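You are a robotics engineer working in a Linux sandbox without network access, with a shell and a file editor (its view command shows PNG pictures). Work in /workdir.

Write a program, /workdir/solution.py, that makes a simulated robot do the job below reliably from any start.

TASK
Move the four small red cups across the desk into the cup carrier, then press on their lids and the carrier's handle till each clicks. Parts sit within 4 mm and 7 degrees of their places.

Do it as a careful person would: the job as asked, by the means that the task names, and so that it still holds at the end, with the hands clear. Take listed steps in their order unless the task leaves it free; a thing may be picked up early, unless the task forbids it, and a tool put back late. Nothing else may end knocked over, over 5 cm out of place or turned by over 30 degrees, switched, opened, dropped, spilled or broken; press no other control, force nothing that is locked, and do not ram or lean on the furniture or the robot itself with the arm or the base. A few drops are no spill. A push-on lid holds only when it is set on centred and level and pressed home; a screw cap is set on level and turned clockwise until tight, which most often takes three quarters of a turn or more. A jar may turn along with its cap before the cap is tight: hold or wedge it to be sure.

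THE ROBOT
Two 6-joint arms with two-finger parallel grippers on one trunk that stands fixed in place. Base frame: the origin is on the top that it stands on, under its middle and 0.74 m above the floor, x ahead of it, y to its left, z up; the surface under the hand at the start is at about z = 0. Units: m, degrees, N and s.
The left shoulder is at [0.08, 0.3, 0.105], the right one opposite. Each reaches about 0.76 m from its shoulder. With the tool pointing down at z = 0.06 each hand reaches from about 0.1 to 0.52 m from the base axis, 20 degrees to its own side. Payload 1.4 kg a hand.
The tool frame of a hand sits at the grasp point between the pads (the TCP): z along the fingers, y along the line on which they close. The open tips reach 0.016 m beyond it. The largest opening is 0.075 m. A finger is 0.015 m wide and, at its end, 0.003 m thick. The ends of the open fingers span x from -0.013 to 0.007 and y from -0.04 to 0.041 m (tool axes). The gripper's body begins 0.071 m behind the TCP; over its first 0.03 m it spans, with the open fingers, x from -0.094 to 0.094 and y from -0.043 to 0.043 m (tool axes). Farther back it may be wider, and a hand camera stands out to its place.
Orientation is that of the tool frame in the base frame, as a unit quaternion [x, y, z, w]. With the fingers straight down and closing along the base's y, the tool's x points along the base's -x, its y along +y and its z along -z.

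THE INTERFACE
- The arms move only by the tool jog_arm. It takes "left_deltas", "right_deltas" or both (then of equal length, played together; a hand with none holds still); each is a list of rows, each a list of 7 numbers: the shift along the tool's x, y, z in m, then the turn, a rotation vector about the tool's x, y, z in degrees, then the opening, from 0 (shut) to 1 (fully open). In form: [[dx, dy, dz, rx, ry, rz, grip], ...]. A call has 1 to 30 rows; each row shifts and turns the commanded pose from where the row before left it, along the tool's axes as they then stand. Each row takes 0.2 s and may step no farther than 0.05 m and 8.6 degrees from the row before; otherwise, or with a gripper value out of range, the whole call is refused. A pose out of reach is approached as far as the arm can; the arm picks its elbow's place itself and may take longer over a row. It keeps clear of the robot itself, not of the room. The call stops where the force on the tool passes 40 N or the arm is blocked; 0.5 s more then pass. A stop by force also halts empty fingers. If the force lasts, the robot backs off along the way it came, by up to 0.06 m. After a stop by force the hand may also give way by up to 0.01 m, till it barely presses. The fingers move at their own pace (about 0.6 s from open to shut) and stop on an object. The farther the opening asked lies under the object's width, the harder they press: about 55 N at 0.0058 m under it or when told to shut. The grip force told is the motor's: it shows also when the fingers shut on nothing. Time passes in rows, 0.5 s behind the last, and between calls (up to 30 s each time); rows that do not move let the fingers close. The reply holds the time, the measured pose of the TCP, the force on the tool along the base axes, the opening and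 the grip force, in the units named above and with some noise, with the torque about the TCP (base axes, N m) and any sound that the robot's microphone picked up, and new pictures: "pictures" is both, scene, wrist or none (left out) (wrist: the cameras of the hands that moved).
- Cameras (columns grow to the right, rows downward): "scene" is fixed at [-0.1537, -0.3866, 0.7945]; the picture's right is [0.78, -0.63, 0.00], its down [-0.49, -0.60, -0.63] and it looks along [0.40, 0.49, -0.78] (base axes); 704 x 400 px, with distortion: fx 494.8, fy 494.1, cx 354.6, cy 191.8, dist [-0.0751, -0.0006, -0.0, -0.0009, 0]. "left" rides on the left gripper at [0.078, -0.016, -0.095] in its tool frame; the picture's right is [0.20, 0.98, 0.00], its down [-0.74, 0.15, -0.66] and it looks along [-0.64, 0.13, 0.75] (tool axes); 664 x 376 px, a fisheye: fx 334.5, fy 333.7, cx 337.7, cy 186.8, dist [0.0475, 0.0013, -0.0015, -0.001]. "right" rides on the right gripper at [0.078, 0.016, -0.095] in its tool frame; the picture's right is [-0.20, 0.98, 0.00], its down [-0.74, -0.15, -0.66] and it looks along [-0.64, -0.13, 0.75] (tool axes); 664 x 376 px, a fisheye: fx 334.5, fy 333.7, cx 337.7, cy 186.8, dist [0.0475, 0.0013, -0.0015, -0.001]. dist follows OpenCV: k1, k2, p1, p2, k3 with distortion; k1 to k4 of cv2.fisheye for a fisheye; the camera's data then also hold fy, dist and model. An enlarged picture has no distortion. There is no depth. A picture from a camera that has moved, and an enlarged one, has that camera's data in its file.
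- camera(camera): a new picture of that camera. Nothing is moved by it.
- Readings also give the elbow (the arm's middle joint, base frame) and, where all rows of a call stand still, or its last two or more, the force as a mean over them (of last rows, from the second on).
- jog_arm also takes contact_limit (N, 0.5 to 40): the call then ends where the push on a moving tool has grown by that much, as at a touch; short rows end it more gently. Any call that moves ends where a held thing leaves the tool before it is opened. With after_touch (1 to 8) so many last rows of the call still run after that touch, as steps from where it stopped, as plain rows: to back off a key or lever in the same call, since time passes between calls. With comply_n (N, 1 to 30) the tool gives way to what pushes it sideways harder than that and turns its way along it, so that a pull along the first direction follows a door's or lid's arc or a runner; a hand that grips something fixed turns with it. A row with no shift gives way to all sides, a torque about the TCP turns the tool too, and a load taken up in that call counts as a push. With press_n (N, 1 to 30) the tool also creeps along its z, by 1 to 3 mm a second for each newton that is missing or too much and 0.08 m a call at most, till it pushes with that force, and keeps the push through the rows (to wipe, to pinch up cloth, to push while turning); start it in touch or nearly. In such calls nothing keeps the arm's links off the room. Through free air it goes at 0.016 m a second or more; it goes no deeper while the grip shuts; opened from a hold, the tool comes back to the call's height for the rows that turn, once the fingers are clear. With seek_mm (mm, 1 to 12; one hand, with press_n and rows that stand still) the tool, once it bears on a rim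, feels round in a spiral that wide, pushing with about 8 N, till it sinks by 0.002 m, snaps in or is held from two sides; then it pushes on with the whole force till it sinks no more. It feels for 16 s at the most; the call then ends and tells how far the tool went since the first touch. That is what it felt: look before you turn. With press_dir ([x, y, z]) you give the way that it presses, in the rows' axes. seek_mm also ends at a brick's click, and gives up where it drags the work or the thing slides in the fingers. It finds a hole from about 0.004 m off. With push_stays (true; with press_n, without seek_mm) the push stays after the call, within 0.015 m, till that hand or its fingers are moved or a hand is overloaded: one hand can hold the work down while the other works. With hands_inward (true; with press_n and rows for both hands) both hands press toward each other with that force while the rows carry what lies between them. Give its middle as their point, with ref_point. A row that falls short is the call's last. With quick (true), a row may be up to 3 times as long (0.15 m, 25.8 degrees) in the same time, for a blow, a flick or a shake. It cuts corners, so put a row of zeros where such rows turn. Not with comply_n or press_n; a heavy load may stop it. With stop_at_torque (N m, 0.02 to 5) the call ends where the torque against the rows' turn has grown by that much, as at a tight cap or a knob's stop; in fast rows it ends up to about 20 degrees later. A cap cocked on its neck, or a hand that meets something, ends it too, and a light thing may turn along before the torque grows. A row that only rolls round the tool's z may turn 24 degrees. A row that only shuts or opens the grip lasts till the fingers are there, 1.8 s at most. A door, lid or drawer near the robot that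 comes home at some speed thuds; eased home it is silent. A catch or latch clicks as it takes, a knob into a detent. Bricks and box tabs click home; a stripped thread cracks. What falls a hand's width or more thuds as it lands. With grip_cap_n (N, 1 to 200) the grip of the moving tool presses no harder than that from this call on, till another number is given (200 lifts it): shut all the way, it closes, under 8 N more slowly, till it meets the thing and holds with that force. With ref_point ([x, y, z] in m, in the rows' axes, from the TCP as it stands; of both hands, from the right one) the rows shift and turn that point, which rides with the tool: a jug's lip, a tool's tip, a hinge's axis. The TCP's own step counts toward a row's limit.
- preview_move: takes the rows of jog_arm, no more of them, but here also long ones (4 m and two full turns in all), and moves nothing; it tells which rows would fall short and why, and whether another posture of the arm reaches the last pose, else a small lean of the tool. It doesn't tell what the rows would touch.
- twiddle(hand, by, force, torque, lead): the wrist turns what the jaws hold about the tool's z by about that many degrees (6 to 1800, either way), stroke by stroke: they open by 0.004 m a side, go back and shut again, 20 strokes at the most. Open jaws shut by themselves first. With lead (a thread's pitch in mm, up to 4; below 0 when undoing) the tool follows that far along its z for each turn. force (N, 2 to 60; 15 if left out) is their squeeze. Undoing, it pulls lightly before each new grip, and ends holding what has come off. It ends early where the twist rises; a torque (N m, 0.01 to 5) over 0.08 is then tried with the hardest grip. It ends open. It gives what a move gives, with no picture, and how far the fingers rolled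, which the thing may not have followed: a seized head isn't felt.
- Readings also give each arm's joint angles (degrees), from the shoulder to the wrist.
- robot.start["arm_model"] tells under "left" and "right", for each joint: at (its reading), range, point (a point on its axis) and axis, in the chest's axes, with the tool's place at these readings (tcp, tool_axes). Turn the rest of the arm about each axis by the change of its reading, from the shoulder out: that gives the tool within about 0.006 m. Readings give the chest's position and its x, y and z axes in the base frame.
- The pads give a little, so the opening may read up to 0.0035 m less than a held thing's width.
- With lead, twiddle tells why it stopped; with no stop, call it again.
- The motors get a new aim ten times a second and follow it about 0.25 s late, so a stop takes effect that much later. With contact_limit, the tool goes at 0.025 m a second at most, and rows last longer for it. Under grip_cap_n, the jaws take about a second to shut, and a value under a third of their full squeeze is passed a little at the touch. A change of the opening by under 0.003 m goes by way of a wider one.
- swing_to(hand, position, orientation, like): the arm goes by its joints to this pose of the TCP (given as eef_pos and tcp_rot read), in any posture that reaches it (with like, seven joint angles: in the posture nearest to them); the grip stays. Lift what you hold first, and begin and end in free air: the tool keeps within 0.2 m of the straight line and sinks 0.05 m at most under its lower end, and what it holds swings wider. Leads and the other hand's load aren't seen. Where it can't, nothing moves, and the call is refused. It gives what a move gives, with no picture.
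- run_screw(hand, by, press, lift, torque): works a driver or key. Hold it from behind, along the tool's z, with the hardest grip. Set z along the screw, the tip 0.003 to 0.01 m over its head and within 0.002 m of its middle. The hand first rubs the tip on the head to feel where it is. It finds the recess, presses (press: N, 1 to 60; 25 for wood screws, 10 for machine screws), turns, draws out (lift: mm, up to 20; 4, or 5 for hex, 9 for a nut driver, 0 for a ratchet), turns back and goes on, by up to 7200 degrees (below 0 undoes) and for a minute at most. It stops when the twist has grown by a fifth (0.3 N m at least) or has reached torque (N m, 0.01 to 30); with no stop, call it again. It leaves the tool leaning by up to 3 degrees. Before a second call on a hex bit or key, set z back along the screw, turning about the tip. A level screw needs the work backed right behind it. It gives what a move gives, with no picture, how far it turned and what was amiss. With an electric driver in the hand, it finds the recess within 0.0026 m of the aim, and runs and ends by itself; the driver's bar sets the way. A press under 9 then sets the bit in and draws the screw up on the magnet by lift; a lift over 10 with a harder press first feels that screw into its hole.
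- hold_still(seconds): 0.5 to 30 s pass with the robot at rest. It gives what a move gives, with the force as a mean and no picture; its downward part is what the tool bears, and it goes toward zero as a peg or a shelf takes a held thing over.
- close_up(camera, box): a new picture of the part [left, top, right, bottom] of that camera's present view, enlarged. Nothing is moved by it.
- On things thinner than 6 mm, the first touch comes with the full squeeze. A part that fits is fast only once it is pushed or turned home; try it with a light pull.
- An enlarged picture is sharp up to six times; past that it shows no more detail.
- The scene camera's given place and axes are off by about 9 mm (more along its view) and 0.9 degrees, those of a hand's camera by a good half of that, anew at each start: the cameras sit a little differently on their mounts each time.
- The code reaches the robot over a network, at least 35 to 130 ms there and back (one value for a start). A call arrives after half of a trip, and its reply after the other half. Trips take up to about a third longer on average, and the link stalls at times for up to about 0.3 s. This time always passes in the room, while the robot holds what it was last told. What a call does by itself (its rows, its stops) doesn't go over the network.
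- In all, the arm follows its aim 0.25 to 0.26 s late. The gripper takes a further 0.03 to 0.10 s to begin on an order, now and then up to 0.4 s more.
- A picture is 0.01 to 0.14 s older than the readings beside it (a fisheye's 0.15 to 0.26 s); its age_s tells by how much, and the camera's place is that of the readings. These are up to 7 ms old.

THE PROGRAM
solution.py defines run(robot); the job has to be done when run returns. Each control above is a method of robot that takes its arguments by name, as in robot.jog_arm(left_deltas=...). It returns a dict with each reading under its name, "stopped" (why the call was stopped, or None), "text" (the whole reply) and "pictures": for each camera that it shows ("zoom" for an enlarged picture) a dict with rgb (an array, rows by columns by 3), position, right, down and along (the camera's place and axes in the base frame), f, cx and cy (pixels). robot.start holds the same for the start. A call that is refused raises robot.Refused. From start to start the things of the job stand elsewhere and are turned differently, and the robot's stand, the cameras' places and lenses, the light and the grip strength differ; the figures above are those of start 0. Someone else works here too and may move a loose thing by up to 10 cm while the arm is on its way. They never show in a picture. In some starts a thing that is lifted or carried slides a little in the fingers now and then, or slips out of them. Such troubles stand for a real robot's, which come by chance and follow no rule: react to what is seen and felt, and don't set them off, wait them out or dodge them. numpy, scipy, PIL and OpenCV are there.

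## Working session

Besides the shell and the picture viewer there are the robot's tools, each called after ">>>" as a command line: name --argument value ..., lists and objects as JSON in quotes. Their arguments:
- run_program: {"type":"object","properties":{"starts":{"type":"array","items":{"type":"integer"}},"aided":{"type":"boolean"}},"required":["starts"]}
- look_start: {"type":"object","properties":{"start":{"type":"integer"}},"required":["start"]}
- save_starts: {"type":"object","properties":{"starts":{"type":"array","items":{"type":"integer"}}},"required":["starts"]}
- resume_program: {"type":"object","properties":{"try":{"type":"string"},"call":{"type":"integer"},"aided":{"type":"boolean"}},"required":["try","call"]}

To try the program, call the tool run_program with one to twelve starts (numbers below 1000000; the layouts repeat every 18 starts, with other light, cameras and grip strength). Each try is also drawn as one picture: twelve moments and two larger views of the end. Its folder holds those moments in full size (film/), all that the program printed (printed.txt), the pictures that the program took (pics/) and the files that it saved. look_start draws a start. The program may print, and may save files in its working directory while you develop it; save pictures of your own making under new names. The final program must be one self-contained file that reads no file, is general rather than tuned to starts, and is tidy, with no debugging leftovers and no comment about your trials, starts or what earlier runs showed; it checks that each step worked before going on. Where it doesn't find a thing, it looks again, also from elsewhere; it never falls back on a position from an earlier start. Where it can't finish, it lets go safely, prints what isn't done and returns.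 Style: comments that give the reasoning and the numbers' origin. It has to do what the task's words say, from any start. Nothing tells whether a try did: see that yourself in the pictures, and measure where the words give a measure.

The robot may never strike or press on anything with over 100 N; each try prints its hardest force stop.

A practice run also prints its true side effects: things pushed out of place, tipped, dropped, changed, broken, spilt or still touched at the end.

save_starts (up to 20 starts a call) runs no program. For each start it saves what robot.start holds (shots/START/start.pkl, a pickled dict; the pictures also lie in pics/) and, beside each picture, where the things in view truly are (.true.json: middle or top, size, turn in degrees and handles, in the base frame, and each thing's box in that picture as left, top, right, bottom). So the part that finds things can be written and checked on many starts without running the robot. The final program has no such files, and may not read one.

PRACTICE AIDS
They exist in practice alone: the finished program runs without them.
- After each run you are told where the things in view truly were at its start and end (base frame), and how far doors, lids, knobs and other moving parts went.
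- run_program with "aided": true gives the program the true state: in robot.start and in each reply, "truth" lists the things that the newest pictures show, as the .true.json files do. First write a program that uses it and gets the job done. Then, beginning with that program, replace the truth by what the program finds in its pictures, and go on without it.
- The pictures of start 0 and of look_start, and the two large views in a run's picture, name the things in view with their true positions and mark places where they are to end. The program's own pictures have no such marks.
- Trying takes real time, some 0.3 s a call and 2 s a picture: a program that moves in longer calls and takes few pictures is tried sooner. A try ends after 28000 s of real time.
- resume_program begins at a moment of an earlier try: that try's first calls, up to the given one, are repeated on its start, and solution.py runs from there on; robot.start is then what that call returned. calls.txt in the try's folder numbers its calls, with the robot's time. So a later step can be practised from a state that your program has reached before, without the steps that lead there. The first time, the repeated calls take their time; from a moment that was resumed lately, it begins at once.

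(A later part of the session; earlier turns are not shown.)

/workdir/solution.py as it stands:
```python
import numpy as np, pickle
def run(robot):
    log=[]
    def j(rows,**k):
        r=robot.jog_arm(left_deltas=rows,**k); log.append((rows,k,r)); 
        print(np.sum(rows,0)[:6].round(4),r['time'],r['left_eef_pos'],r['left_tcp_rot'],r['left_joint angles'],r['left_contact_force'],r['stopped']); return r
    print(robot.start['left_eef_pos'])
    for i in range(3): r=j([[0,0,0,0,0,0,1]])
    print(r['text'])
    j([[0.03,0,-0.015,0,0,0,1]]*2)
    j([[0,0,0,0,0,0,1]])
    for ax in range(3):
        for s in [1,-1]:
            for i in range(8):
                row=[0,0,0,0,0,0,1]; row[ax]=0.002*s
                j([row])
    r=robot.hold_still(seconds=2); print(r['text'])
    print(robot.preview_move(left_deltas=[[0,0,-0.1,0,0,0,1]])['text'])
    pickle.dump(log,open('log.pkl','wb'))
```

>>> run_program --starts '[13]'

```text
start 13: the program ran to its end; ended at 45 s after 55 calls; force stops 0; side effects: none; picture: runs/004_start13/film.png
truly, at the start (base frame, m): small red cup middle [0.38, 0.321, 0.048], turned 8.0 degrees; small red cup middle [0.388, 0.192, 0.048], turned -120.0 degrees; small red cup middle [0.287, 0.224, 0.048], turned 90.0 degrees; small red cup middle [0.195, 0.21, 0.048], turned 85.0 degrees; small black lid middle [0.34, -0.1, 0.018], turned -90.0 degrees; small black lid middle [0.312, -0.198, 0.018], turned -113.0 degrees; small black lid middle [0.225, -0.103, 0.018], turned -90.0 degrees; small black lid middle [0.218, -0.196, 0.018], turned -90.0 degrees; carrier handle middle [0.415, 0.045, 0.071], turned -90.0 degrees; display module middle [0.38, -0.305, 0.022], turned -90.0 degrees; encoder knob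 middle [0.38, -0.38, 0.028], turned -90.0 degrees; driver module middle [0.31, -0.281, 0.024], turned -90.0 degrees; driver module middle [0.31, -0.334, 0.024], turned -90.0 degrees; driver module middle [0.31, -0.387, 0.024], turned -90.0 degrees; plug-in relay middle [0.24, -0.3, 0.033], turned -90.0 degrees; plug-in relay middle [0.24, -0.375, 0.033], turned -90.0 degrees
truly, at the end (base frame, m): small red cup middle [0.38, 0.321, 0.048], turned 8.0 degrees; small red cup middle [0.388, 0.192, 0.048], turned -120.0 degrees; small red cup middle [0.287, 0.224, 0.048], turned 90.0 degrees; small red cup middle [0.195, 0.21, 0.048], turned 85.0 degrees; small black lid middle [0.34, -0.1, 0.018], turned -90.0 degrees; small black lid middle [0.312, -0.198, 0.018], turned -113.0 degrees; small black lid middle [0.225, -0.103, 0.018], turned -90.0 degrees; small black lid middle [0.218, -0.196, 0.018], turned -90.0 degrees; carrier handle middle [0.415, 0.045, 0.071], turned -90.0 degrees; display module middle [0.38, -0.305, 0.022], turned -90.0 degrees; encoder knob middle [0.38, -0.38, 0.028], turned -90.0 degrees; driver module middle [0.31, -0.281, 0.024], turned -90.0 degrees; driver module middle [0.31, -0.334, 0.024], turned -90.0 degrees; driver module middle [0.31, -0.387, 0.024], turned -90.0 degrees; plug-in relay middle [0.24, -0.3, 0.033], turned -90.0 degrees; plug-in relay middle [0.24, -0.375, 0.033], turned -90.0 degrees
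 35.8 [0.3381, 0.2967, 0.1343] [-0.001, 1.0, -0.005, -0.001] [0.3, 11.0, 0.0, 90.4, 78.7, 89.4, 0.4] [1.0, 0.9, 2.7] None
[ 0.     0.    -0.002  0.     0.     0.   ] 36.5 [0.3382, 0.2967, 0.1343] [-0.001, 1.0, -0.005, -0.001] [0.3, 11.0, 0.0, 90.4, 78.6, 89.4, 0.4] [2.3, 0.6, 2.8] None
[ 0.     0.    -0.002  0.     0.     0.   ] 37.3 [0.3381, 0.2968, 0.1343] [-0.001, 1.0, -0.005, -0.001] [0.3, 11.0, 0.0, 90.4, 78.7, 89.4, 0.4] [-1.7, 0.4, -0.9] None
[ 0.     0.    -0.002  0.     0.     0.   ] 38.1 [0.3377, 0.2967, 0.1345] [-0.001, 1.0, -0.005, -0.002] [0.3, 11.0, 0.0, 90.4, 78.8, 89.4, 0.4] [-4.8, 0.4, -1.7] None
[ 0.     0.    -0.002  0.     0.     0.   ] 38.9 [0.336, 0.2966, 0.135] [-0.001, 1.0, -0.005, -0.005] [0.3, 11.0, 0.0, 90.3, 79.2, 89.4, 0.4] [-6.6, 1.5, -4.3] None
[ 0.     0.    -0.002  0.     0.     0.   ] 39.7 [0.3355, 0.2964, 0.137] [-0.001, 1.0, -0.005, -0.006] [0.3, 11.0, 0.0, 89.9, 79.8, 89.4, 0.4] [-5.3, -0.4, -4.2] None
[ 0.     0.    -0.002  0.     0.     0.   ] 40.5 [0.3358, 0.2964, 0.1396] [-0.001, 1.0, -0.005, -0.005] [0.3, 11.0, 0.0, 89.3, 80.3, 89.4, 0.4] [-5.6, 1.3, -4.4] None
[ 0.     0.    -0.002  0.     0.     0.   ] 41.2 [0.3361, 0.2962, 0.1415] [-0.001, 1.0, -0.005, -0.004] [0.3, 11.0, 0.0, 88.8, 80.7, 89.4, 0.4] [-5.8, 0.6, -2.8] None
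[ 0.     0.    -0.002  0.     0.     0.   ] 42.0 [0.3357, 0.2965, 0.1431] [-0.001, 1.0, -0.005, -0.005] [0.3, 11.1, 0.0, 88.4, 81.1, 89.4, 0.4] [-5.3, 1.1, -3.5] None
time: 44.6
left_eef_pos: [0.3357, 0.2964, 0.1433]
left_tcp_rot: [-0.001, 1.0, -0.005, -0.005]
left_contact_force: [-4.0, 0.9, -4.6]
left_mean force: [-5.43, 0.79, -3.51]
left_moment: [-0.04, -0.09, -0.08]
left_finger_gap: 0.0752
left_gripper_force: 0.1
left_joint angles: [0.3, 11.1, 0.0, 88.4, 81.1, 89.4, 0.4]
left_elbow: [0.1309, 0.2999, 0.3639]
right_eef_pos: [0.3978, -0.2947, 0.1218]
right_tcp_rot: [0.004, 1.0, 0.006, -0.011]
right_contact_force: [0.2, -0.1, 0.3]
right_mean force: [0.14, 0.05, 0.05]
right_moment: [0.0, -0.02, 0.02]
right_finger_gap: 0.0752
right_gripper_force: 0.1
right_joint angles: [0.5, 26.0, 0.0, 73.5, 81.8, 89.3, 0.9]
right_elbow: [0.1959, -0.2989, 0.3417]
chest position: [-0.0002, -0.0001, 0.1051]
chest axes: [[1.0, 0.0, 0.0], [0.0, 1.0, 0.0], [0.0, 0.0, 1.0]]
left hand would fall short: row 1 (row 1: joint 4 at its end (1 is at the shoulder); short by 0.074 m and 0.0 degrees; no clear posture reaches the last pose from here; it does with the tool turned by [21.0, -21.0, 0.0] degrees about the base axes)
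```

```bash
cd /workdir; ls runs/004_start13; cut -c1-150 runs/004_start13/printed.txt | head -78 | sed 's/\[ *0\. *0\. *0\.\]//; s/  */ /g'
```

```text
calls.txt
film
film.png
log.pkl
pics
printed.txt
solution.py
[0.3976, 0.2952, 0.1141]
[0 0 0 0 0 0] 0.8 [0.3976, 0.295, 0.1141] [-0.003, 1.0, -0.005, -0.006] [0.5, 25.2, 0.0, 76.3, 79.2, 89.4, 0.8] [-0.8, -0.3, -0.3] None
[0 0 0 0 0 0] 1.6 [0.3976, 0.295, 0.1141] [-0.003, 1.0, -0.005, -0.006] [0.5, 25.2, 0.0, 76.3, 79.2, 89.4, 0.8] [-0.4, 0.1, -0.4] None
[0 0 0 0 0 0] 2.4 [0.3976, 0.295, 0.1141] [-0.003, 1.0, -0.005, -0.006] [0.5, 25.2, 0.0, 76.3, 79.2, 89.4, 0.8] [0.9, 0.0, -0.2] None
time: 2.4
left_eef_pos: [0.3976, 0.295, 0.1141]
left_tcp_rot: [-0.003, 1.0, -0.005, -0.006]
left_contact_force: [0.9, 0.0, -0.2]
left_mean force: [-0.14, -0.24, 0.3]
left_moment: [-0.01, 0.01, -0.02]
left_finger_gap: 0.0752
left_gripper_force: 0.0
left_joint angles: [0.5, 25.2, 0.0, 76.3, 79.2, 89.4, 0.8]
left_elbow: [0.1918, 0.299, 0.3441]
right_eef_pos: [0.3978, -0.2946, 0.1218]
right_tcp_rot: [0.004, 1.0, 0.006, -0.011]
right_contact_force: [-0.7, -0.2, -0.2]
right_mean force: [-0.08, 0.15, -0.03]
right_moment: [-0.02, 0.01, -0.01]
right_finger_gap: 0.0752
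right_gripper_force: 0.2
right_joint angles: [0.5, 26.0, 0.0, 73.5, 81.8, 89.3, 0.9]
right_elbow: [0.1959, -0.2989, 0.3417]
left joints allow a turn about the tool's z of: [120.0, -120.0]
chest position: [-0.0002, -0.0001, 0.1051]
chest axes: [[1.0, 0.0, 0.0], [0.0, 1.0, 0.0], [0.0, 0.0, 1.0]]
[ 0.06 0. -0.03 0. 0. 0. ] 3.4 [0.3426, 0.2938, 0.1454] [-0.002, 1.0, -0.005, 0.003] [0.7, 11.8, 0.0, 86.9, 81.0, 89.4, 0.9] [4.5, 0.6, 4.1
[0 0 0 0 0 0] 4.2 [0.3412, 0.2943, 0.1445] [-0.002, 1.0, -0.005, 0.0] [0.7, 11.8, 0.0, 87.1, 81.1, 89.4, 0.9] [4.2, 0.9, 1.7] None
[0.002 0. 0. 0. 0. 0. ] 5.0 [0.34, 0.2943, 0.1431] [-0.002, 1.0, -0.005, -0.003] [0.7, 11.7, 0.0, 87.5, 81.1, 89.4, 0.9] [4.6, -0.8, 3.2
[0.002 0. 0. 0. 0. 0. ] 5.8 [0.3388, 0.2942, 0.1422] [-0.003, 1.0, -0.005, -0.005] [0.6, 11.7, 0.0, 87.8, 81.1, 89.4, 0.9] [6.0, 0.5, 2.
[0.002 0. 0. 0. 0. 0. ] 6.6 [0.336, 0.2945, 0.1412] [-0.002, 1.0, -0.005, -0.009] [0.6, 11.5, 0.0, 88.5, 81.1, 89.4, 0.9] [7.1, 0.2, 3.6
[0.002 0. 0. 0. 0. 0. ] 7.3 [0.3343, 0.2943, 0.1416] [-0.002, 1.0, -0.005, -0.009] [0.6, 11.1, 0.0, 88.9, 81.0, 89.4, 0.9] [6.8, -0.3, 2
[0.002 0. 0. 0. 0. 0. ] 8.1 [0.3327, 0.2944, 0.1425] [-0.003, 1.0, -0.005, -0.007] [0.6, 10.6, 0.0, 89.1, 81.0, 89.4, 0.9] [6.5, 0.3, 2.
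[0.002 0. 0. 0. 0. 0. ] 8.9 [0.3301, 0.2943, 0.1422] [-0.003, 1.0, -0.005, -0.009] [0.7, 10.1, 0.0, 89.8, 81.0, 89.4, 0.9] [6.9, -0.7, 2
[0.002 0. 0. 0. 0. 0. ] 9.7 [0.3284, 0.2945, 0.1427] [-0.003, 1.0, -0.005, -0.008] [0.6, 9.7, 0.0, 90.2, 81.0, 89.4, 0.9] [7.5, 0.7, 2.8
[0.002 0. 0. 0. 0. 0. ] 10.5 [0.3255, 0.2948, 0.1423] [-0.003, 1.0, -0.005, -0.01] [0.6, 9.2, 0.0, 90.9, 81.0, 89.4, 0.9] [6.4, -0.6, 2.
[-0.002 0. 0. 0. 0. 0. ] 11.3 [0.3255, 0.2948, 0.1423] [-0.003, 1.0, -0.005, -0.01] [0.6, 9.2, 0.0, 90.9, 81.0, 89.4, 0.9] [2.2, 0.
[-0.002 0. 0. 0. 0. 0. ] 12.1 [0.3255, 0.2945, 0.1423] [-0.003, 1.0, -0.005, -0.01] [0.7, 9.2, 0.0, 90.9, 81.0, 89.4, 0.9] [-0.7, 0
[-0.002 0. 0. 0. 0. 0. ] 12.9 [0.3256, 0.2943, 0.1424] [-0.002, 1.0, -0.005, -0.01] [0.7, 9.3, 0.0, 90.8, 81.0, 89.4, 0.9] [-3.4, 0
[-0.002 0. 0. 0. 0. 0. ] 13.7 [0.327, 0.2947, 0.1436] [-0.003, 1.0, -0.005, -0.007] [0.6, 9.3, 0.0, 90.4, 81.0, 89.4, 0.9] [-5.6, 0
[-0.002 0. 0. 0. 0. 0. ] 14.4 [0.3285, 0.2946, 0.1449] [-0.003, 1.0, -0.005, -0.003] [0.6, 9.3, 0.0, 90.1, 81.0, 89.4, 0.9] [-7.1, 
[-0.002 0. 0. 0. 0. 0. ] 15.2 [0.3312, 0.2946, 0.145] [-0.003, 1.0, -0.005, -0.003] [0.6, 9.8, 0.0, 89.4, 81.1, 89.4, 0.9] [-6.8, 0
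[-0.002 0. 0. 0. 0. 0. ] 16.0 [0.3332, 0.295, 0.1451] [-0.003, 1.0, -0.005, -0.003] [0.6, 10.2, 0.0, 88.9, 81.1, 89.4, 0.9] [-7.2, 
[-0.002 0. 0. 0. 0. 0. ] 16.8 [0.335, 0.295, 0.1444] [-0.002, 1.0, -0.005, -0.004] [0.6, 10.7, 0.0, 88.5, 81.1, 89.4, 0.9] [-6.5, 0
[0. 0.002 0. 0. 0. 0. ] 17.6 [0.3356, 0.2954, 0.1446] [-0.003, 1.0, -0.005, -0.003] [0.4, 10.8, 0.0, 88.3, 81.2, 89.4, 0.9] [-7.8, -1.5,
[0. 0.002 0. 0. 0. 0. ] 18.3 [0.3364, 0.2964, 0.1448] [-0.005, 1.0, -0.005, -0.002] [0.2, 10.9, 0.0, 88.1, 81.2, 89.4, 0.8] [-7.1, -1.8,
[0. 0.002 0. 0. 0. 0. ] 19.1 [0.3362, 0.2989, 0.1448] [-0.006, 1.0, -0.005, -0.002] [-0.2, 10.9, 0.0, 88.1, 81.2, 89.4, 0.5] [-6.2, -0.6
[0. 0.002 0. 0. 0. 0. ] 19.9 [0.3363, 0.301, 0.1449] [-0.007, 1.0, -0.005, -0.003] [-0.6, 10.9, 0.0, 88.1, 81.2, 89.4, 0.2] [-5.1, -1.1,
[0. 0.002 0. 0. 0. 0. ] 20.7 [0.3361, 0.3029, 0.1449] [-0.006, 1.0, -0.005, -0.003] [-0.9, 11.0, 0.0, 88.1, 81.3, 89.4, -0.2] [-7.3, -1.
[0. 0.002 0. 0. 0. 0. ] 21.5 [0.3362, 0.3049, 0.1451] [-0.006, 1.0, -0.005, -0.003] [-1.3, 11.0, 0.0, 88.1, 81.3, 89.4, -0.6] [-6.3, -1.
[0. 0.002 0. 0. 0. 0. ] 22.3 [0.3362, 0.3068, 0.145] [-0.006, 1.0, -0.005, -0.003] [-1.6, 11.0, 0.0, 88.1, 81.3, 89.4, -0.9] [-8.0, -1.3
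[0. 0.002 0. 0. 0. 0. ] 23.0 [0.3361, 0.309, 0.145] [-0.006, 1.0, -0.005, -0.003] [-2.0, 10.9, 0.0, 88.1, 81.3, 89.4, -1.3] [-5.6, -1.4,
[ 0. -0.002 0. 0. 0. 0. ] 23.8 [0.3362, 0.3089, 0.1451] [-0.006, 1.0, -0.005, -0.003] [-2.0, 11.0, 0.0, 88.0, 81.3, 89.4, -1.3] [-7.
[ 0. -0.002 0. 0. 0. 0. ] 24.6 [0.3363, 0.308, 0.1451] [-0.004, 1.0, -0.005, -0.003] [-1.8, 11.0, 0.0, 88.0, 81.3, 89.4, -1.3] [-6.6
[ 0. -0.002 0. 0. 0. 0. ] 25.4 [0.3363, 0.3076, 0.1451] [-0.003, 1.0, -0.005, -0.003] [-1.7, 11.0, 0.0, 88.0, 81.3, 89.4, -1.3] [-3.
[ 0. -0.002 0. 0. 0. 0. ] 26.2 [0.3364, 0.3058, 0.1451] [-0.001, 1.0, -0.005, -0.003] [-1.4, 11.0, 0.0, 88.0, 81.3, 89.4, -1.3] [-3.
[ 0. -0.002 0. 0. 0. 0. ] 27.0 [0.3365, 0.3037, 0.1452] [0.0, 1.0, -0.005, -0.003] [-0.9, 11.0, 0.0, 88.0, 81.3, 89.4, -0.9] [-3.6, 
[ 0. -0.002 0. 0. 0. 0. ] 27.9 [0.3365, 0.3018, 0.1452] [0.0, 1.0, -0.005, -0.003] [-0.6, 11.0, 0.0, 88.0, 81.3, 89.4, -0.6] [-3.3, 
[ 0. -0.002 0. 0. 0. 0. ] 28.7 [0.3366, 0.2997, 0.1453] [0.0, 1.0, -0.005, -0.003] [-0.2, 11.0, 0.0, 88.0, 81.3, 89.4, -0.2] [-3.9, 
[ 0. -0.002 0. 0. 0. 0. ] 29.5 [0.3366, 0.2974, 0.1451] [0.0, 1.0, -0.005, -0.003] [0.2, 11.0, 0.0, 88.0, 81.3, 89.4, 0.2] [-3.7, 1.
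[0. 0. 0.002 0. 0. 0. ] 30.3 [0.3368, 0.2972, 0.1451] [-0.001, 1.0, -0.005, -0.002] [0.2, 11.0, 0.0, 88.0, 81.3, 89.4, 0.3] [-2.9, 0.7, 
[0. 0. 0.002 0. 0. 0. ] 31.1 [0.3369, 0.297, 0.145] [-0.001, 1.0, -0.005, -0.002] [0.2, 11.0, 0.0, 88.0, 81.2, 89.4, 0.3] [-0.6, 1.4, 0.
[0. 0. 0.002 0. 0. 0. ] 31.8 [0.3372, 0.2969, 0.1438] [-0.001, 1.0, -0.005, -0.001] [0.2, 11.0, 0.0, 88.3, 80.8, 89.4, 0.3] [0.8, 0.3, 2
[0. 0. 0.002 0. 0. 0. ] 32.6 [0.3376, 0.297, 0.1419] [-0.001, 1.0, -0.005, -0.001] [0.2, 11.0, 0.0, 88.7, 80.4, 89.4, 0.3] [1.5, 1.2, 1.
[0. 0. 0.002 0. 0. 0. ] 33.4 [0.3382, 0.2968, 0.1406] [-0.001, 1.0, -0.005, 0.0] [0.2, 11.0, 0.0, 89.0, 80.0, 89.4, 0.3] [0.4, -0.3, 2.8
[0. 0. 0.002 0. 0. 0. ] 34.2 [0.3373, 0.2967, 0.1382] [-0.001, 1.0, -0.005, -0.002] [0.2, 11.0, 0.0, 89.6, 79.6, 89.4, 0.3] [1.2, 0.6, 2
[0. 0. 0.002 0. 0. 0. ] 35.0 [0.3373, 0.2967, 0.1353] [-0.001, 1.0, -0.005, -0.002] [0.3, 11.0, 0.0, 90.2, 79.0, 89.4, 0.4] [1.4, 1.9, 1
[0. 0. 0.002 0. 0. 0. ] 35.8 [0.3381, 0.2967, 0.1343] [-0.001, 1.0, -0.005, -0.001] [0.3, 11.0, 0.0, 90.4, 78.7, 89.4, 0.4] [1.0, 0.9, 2
[ 0. 0. -0.002 0. 0. 0. ] 36.5 [0.3382, 0.2967, 0.1343] [-0.001, 1.0, -0.005, -0.001] [0.3, 11.0, 0.0, 90.4, 78.6, 89.4, 0.4] [2.3, 
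[ 0. 0. -0.002 0. 0. 0. ] 37.3 [0.3381, 0.2968, 0.1343] [-0.001, 1.0, -0.005, -0.001] [0.3, 11.0, 0.0, 90.4, 78.7, 89.4, 0.4] [-1.7,
[ 0. 0. -0.002 0. 0. 0. ] 38.1 [0.3377, 0.2967, 0.1345] [-0.001, 1.0, -0.005, -0.002] [0.3, 11.0, 0.0, 90.4, 78.8, 89.4, 0.4] [-4.8,
[ 0. 0. -0.002 0. 0. 0. ] 38.9 [0.336, 0.2966, 0.135] [-0.001, 1.0, -0.005, -0.005] [0.3, 11.0, 0.0, 90.3, 79.2, 89.4, 0.4] [-6.6, 1
[ 0. 0. -0.002 0. 0. 0. ] 39.7 [0.3355, 0.2964, 0.137] [-0.001, 1.0, -0.005, -0.006] [0.3, 11.0, 0.0, 89.9, 79.8, 89.4, 0.4] [-5.3, 
[ 0. 0. -0.002 0. 0. 0. ] 40.5 [0.3358, 0.2964, 0.1396] [-0.001, 1.0, -0.005, -0.005] [0.3, 11.0, 0.0, 89.3, 80.3, 89.4, 0.4] [-5.6,
[ 0. 0. -0.002 0. 0. 0. ] 41.2 [0.3361, 0.2962, 0.1415] [-0.001, 1.0, -0.005, -0.004] [0.3, 11.0, 0.0, 88.8, 80.7, 89.4, 0.4] [-5.8,
[ 0. 0. -0.002 0. 0. 0. ] 42.0 [0.3357, 0.2965, 0.1431] [-0.001, 1.0, -0.005, -0.005] [0.3, 11.1, 0.0, 88.4, 81.1, 89.4, 0.4] [-5.3,
time: 44.6
left_eef_pos: [0.3357, 0.2964, 0.1433]
```

```bash
cd /workdir; cat > dev/base.py <<'E'
import numpy as np, pickle, cv2
from scipy.spatial.transform import Rotation as Rot
LOG=[]; _f=open('log.txt','w')
def P(*a):
    print(*[np.round(x,4).tolist() if isinstance(x,np.ndarray) else x for x in a],file=_f,flush=True)
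def toolR(az,pitch,roll=0):
    return (Rot.from_euler('z',az,degrees=True)*Rot.from_euler('y',180-pitch,degrees=True)*Rot.from_euler('z',roll,degrees=True)).as_matrix()
class Arm:
    def __init__(s,robot,side):
        s.robot=robot; s.side=side; s.read(robot.start); s.cp,s.cR=s.p.copy(),s.R.copy(); s.grip=min(1,s.gap/0.075)
        s.base=np.array([0.06,0.3 if side=='left' else -0.3])
    def read(s,r):
        s.p=np.array(r[s.side+'_eef_pos']); s.R=Rot.from_quat(r[s.side+'_tcp_rot']).as_matrix(); s.gap=r[s.side+'_finger_gap']
        s.q=np.array(r[s.side+'_joint angles']); s.F=np.array(r[s.side+'_contact_force']); s.r=r
    def radial(s,p,pitch,roll=0):
        return toolR(np.degrees(np.arctan2(p[1]-s.base[1],p[0]-s.base[0])),pitch,roll)
    def jog(s,rows,**k):
        r=s.robot.jog_arm(**{s.side+'_deltas':[list(map(float,x)) for x in rows]},**k); s.read(r); LOG.append(('jog',s.side,rows,k,r,s.cp.copy(),s.cR.copy()))
        snd=[l for l in r['text'].split('\n') if not l.startswith(('left_','right_','chest','time','left joints','right joints'))]
        P(len(LOG),s.side,r['time'],'cmd',s.cp,'err',(s.p-s.cp)*1000,'F',s.F,'gap',s.gap,r[s.side+'_gripper_force'],r['stopped'],snd)
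        return r
    def go(s,p,R=None,grip=None,step=0.03,rest=1,**k):
        p=np.array(p,float); R=s.cR if R is None else R
        if grip is not None: s.grip=grip
        rv=Rot.from_matrix(s.cR.T@R).as_rotvec(); n=int(max(1,np.ceil(np.linalg.norm(p-s.cp)/step),np.ceil(np.degrees(np.linalg.norm(rv))/6)))
        rows=[]; Rc=s.cR
        for i in range(n):
            rows.append(list(Rc.T@(p-s.cp)/n)+list(np.degrees(rv)/n)+[s.grip]); Rc=Rc@Rot.from_rotvec(rv/n).as_matrix()
        rows+=[[0]*6+[s.grip]]*rest
        s.cp,s.cR=p,R
        for i in range(0,len(rows),30):
            r=s.jog(rows[i:i+30],**k)
            if r['stopped']: s.cp,s.cR=s.p.copy(),s.R.copy(); break
        return r
    def to(s,p,pitch,roll=0,**k): return s.go(p,s.radial(p,pitch,roll),**k)
def cam(robot,name,box=None):
    r=robot.camera(camera=name) if box is None else robot.close_up(camera=name,box=[int(b) for b in box])
    LOG.append(('cam',name,box,None,r)); P(len(LOG),'cam',name,box)
    return list(r['pictures'].values())[0]
def save(): pickle.dump(LOG,open('log.pkl','wb'))
E
cat > dev/e2.py <<'E'
def run(robot):
  try:
    L=Arm(robot,'left'); R=Arm(robot,'right')
    cam(robot,'scene',[270,0,420,130])
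    L.to([0.36,0.3,0.17],15); R.to([0.36,-0.3,0.17],15)
    L.to([0.275,0.08,0.17],10); cam(robot,'left'); cam(robot,'scene')
    cam(robot,'scene',[270,50,480,260])
    L.to([0.275,0.045,0.13],0); cam(robot,'left')
    L.to([0.275,0.045,0.10],0); cam(robot,'left');
    cam(robot,'left',[166,0,498,188])
    L.go([0.275,0.045,0.10],toolR(0,0)); cam(robot,'left')
    cam(robot,'scene',[270,90,480,300])
    L.go([0.275,0.045,0.10],toolR(-90,0),grip=0); cam(robot,'left')
    cam(robot,'scene',[270,90,480,300])
    L.to([0.275,0.045,0.10],20,grip=1); cam(robot,'left')
    L.to([0.275,0.045,0.17],15)
    L.to([0.3,0.3,0.17],15); cam(robot,'left')
    R.to([0.3,-0.15,0.13],5); cam(robot,'right')
    R.to([0.34,-0.1,0.06],5); cam(robot,'right')
    R.to([0.3,-0.05,0.13],15);
    R.to([0.275,0.045,0.11],25); cam(robot,'right'); cam(robot,'scene')
  finally: save()
E
cat dev/base.py dev/e2.py > solution.py
```

```text
(no output)
```

>>> run_program --starts '[13]'

```text
start 13: the program ran to its end; ended at 28 s after 31 calls; force stops 0; side effects: none; picture: runs/005_start13/film.png
truly, at the start (base frame, m): small red cup middle [0.38, 0.321, 0.048], turned 8.0 degrees; small red cup middle [0.388, 0.192, 0.048], turned -120.0 degrees; small red cup middle [0.287, 0.224, 0.048], turned 90.0 degrees; small red cup middle [0.195, 0.21, 0.048], turned 85.0 degrees; small black lid middle [0.34, -0.1, 0.018], turned -90.0 degrees; small black lid middle [0.312, -0.198, 0.018], turned -113.0 degrees; small black lid middle [0.225, -0.103, 0.018], turned -90.0 degrees; small black lid middle [0.218, -0.196, 0.018], turned -90.0 degrees; carrier handle middle [0.415, 0.045, 0.071], turned -90.0 degrees; display module middle [0.38, -0.305, 0.022],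 turned -90.0 degrees; encoder knob middle [0.38, -0.38, 0.028], turned -90.0 degrees; driver module middle [0.31, -0.281, 0.024], turned -90.0 degrees; driver module middle [0.31, -0.334, 0.024], turned -90.0 degrees; driver module middle [0.31, -0.387, 0.024], turned -90.0 degrees; plug-in relay middle [0.24, -0.3, 0.033], turned -90.0 degrees; plug-in relay middle [0.24, -0.375, 0.033], turned -90.0 degrees
truly, at the end (base frame, m): small red cup middle [0.38, 0.321, 0.048], turned 8.0 degrees; small red cup middle [0.388, 0.192, 0.048], turned -120.0 degrees; small red cup middle [0.287, 0.224, 0.048], turned 90.0 degrees; small red cup middle [0.195, 0.21, 0.048], turned 85.0 degrees; small black lid middle [0.34, -0.1, 0.018], turned -90.0 degrees; small black lid middle [0.312, -0.198, 0.018], turned -113.0 degrees; small black lid middle [0.225, -0.103, 0.018], turned -90.0 degrees; carrier handle middle [0.415, 0.045, 0.071], turned -90.0 degrees; cup carrier middle [0.275, 0.045, 0.029], turned -90.0 degrees; cup practice board middle [0.31, 0.06, 0.015], turned -90.0 degrees; cup leaflet middle [0.576, 0.068, 0.133], turned -91.0 degrees; driver module middle [0.31, -0.281, 0.024], turned -90.0 degrees; plug-in relay middle [0.24, -0.3, 0.033], turned -90.0 degrees; display module middle [0.38, -0.305, 0.022], turned -90.0 degrees; driver module middle [0.31, -0.334, 0.024], turned -90.0 degrees; plug-in relay middle [0.24, -0.375, 0.033], turned -90.0 degrees
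```

```bash
cd /workdir; cat runs/005_start13/log.txt | cut -c1-170; ls runs/005_start13/pics/*.png; cat > dev/sheet.py <<'E'
import sys,cv2,numpy as np
# usage: sheet.py out cols scale files...
out,cols,sc=sys.argv[1],int(sys.argv[2]),float(sys.argv[3])
ims=[]
for f in sys.argv[4:]:
    im=cv2.imread(f); h,w=im.shape[:2]; s=min(704/w,400/h)*sc
    im=cv2.resize(im,None,fx=s,fy=s,interpolation=cv2.INTER_AREA)
    c=np.zeros((int(400*sc)+1,int(704*sc)+1,3),np.uint8); c[:im.shape[0],:im.shape[1]]=im
    cv2.putText(c,f.split('/')[-1][:-4],(4,14),0,0.5,(0,255,255),1); ims.append(c)
while len(ims)%cols: ims.append(np.zeros_like(ims[0]))
cv2.imwrite(out,np.vstack([np.hstack(ims[i:i+cols]) for i in range(0,len(ims),cols)]))
E
python3 dev/sheet.py dev/a.png 2 1 $(ls runs/005_start13/pics/*_{left,right}.png | grep -v 000_); python3 dev/sheet.py dev/b.png 2 1 $(ls runs/005_start13/pics/*_{zoom,scene}.png | grep -v 000_)
```

```text
1 cam scene [270, 0, 420, 130]
2 left 1.5 cmd [0.36, 0.3, 0.17] err [-0.7, -3.6, 2.0] F [3.7, -0.5, 3.3] gap 0.0752 0.1 None []
3 right 2.9 cmd [0.36, -0.3, 0.17] err [-0.5, 4.0, 1.5] F [2.7, 0.8, 3.1] gap 0.0752 0.2 None []
4 left 5.3 cmd [0.275, 0.08, 0.17] err [-1.2, -0.2, 1.1] F [-4.7, 3.9, -5.0] gap 0.0752 0.0 None []
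5 cam left None
6 cam scene None
7 cam scene [270, 50, 480, 260]
8 left 6.7 cmd [0.275, 0.045, 0.13] err [-0.5, -0.1, -1.4] F [-2.9, 4.9, -4.4] gap 0.0752 0.2 None []
9 cam left None
10 left 7.8 cmd [0.275, 0.045, 0.1] err [-0.2, -0.9, 5.3] F [1.4, -0.6, 2.9] gap 0.0752 0.0 None []
11 cam left None
12 cam left [166, 0, 498, 188]
13 left 10.6 cmd [0.275, 0.045, 0.1] err [-1.2, -1.1, -3.9] F [4.4, -6.6, 1.4] gap 0.0752 0.1 None []
14 cam left None
15 cam scene [270, 90, 480, 300]
16 left 14.5 cmd [0.275, 0.045, 0.1] err [0.8, -0.9, -1.7] F [1.6, -2.4, -0.2] gap 0.0 30.5 None []
17 cam left None
18 cam scene [270, 90, 480, 300]
19 left 17.1 cmd [0.275, 0.045, 0.1] err [-1.7, -1.7, -2.4] F [4.1, -5.6, 1.6] gap 0.0752 0.1 None []
20 cam left None
21 left 18.6 cmd [0.275, 0.045, 0.17] err [-1.1, -1.7, 1.3] F [-4.3, 4.7, -4.6] gap 0.0752 0.2 None []
22 left 21.2 cmd [0.3, 0.3, 0.17] err [2.2, 1.2, -0.5] F [4.8, -1.6, 2.8] gap 0.0752 0.1 None []
23 cam left None
24 right 23.2 cmd [0.3, -0.15, 0.13] err [0.8, 0.0, -0.5] F [-1.8, -1.5, -1.6] gap 0.0752 0.0 None []
25 cam right None
26 right 24.9 cmd [0.34, -0.1, 0.06] err [-5.2, -4.4, -0.6] F [-5.1, -4.7, -2.5] gap 0.0752 0.2 None []
27 cam right None
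28 right 26.6 cmd [0.3, -0.05, 0.13] err [-2.0, 1.0, -9.2] F [-0.3, -1.3, -3.6] gap 0.0752 0.0 None []
29 right 28.2 cmd [0.275, 0.045, 0.11] err [-2.6, -3.2, 4.8] F [-0.4, -2.4, 1.1] gap 0.0752 0.0 None []
30 cam right None
31 cam scene None
runs/005_start13/pics/000_left.png
runs/005_start13/pics/000_right.png
runs/005_start13/pics/000_scene.png
runs/005_start13/pics/001_zoom.png
runs/005_start13/pics/006_left.png
runs/005_start13/pics/007_scene.png
runs/005_start13/pics/008_zoom.png
runs/005_start13/pics/010_left.png
runs/005_start13/pics/012_left.png
runs/005_start13/pics/013_zoom.png
runs/005_start13/pics/016_left.png
runs/005_start13/pics/017_zoom.png
runs/005_start13/pics/019_left.png
runs/005_start13/pics/020_zoom.png
runs/005_start13/pics/023_left.png
runs/005_start13/pics/026_left.png
runs/005_start13/pics/029_right.png
runs/005_start13/pics/031_right.png
runs/005_start13/pics/034_right.png
runs/005_start13/pics/035_scene.png
```

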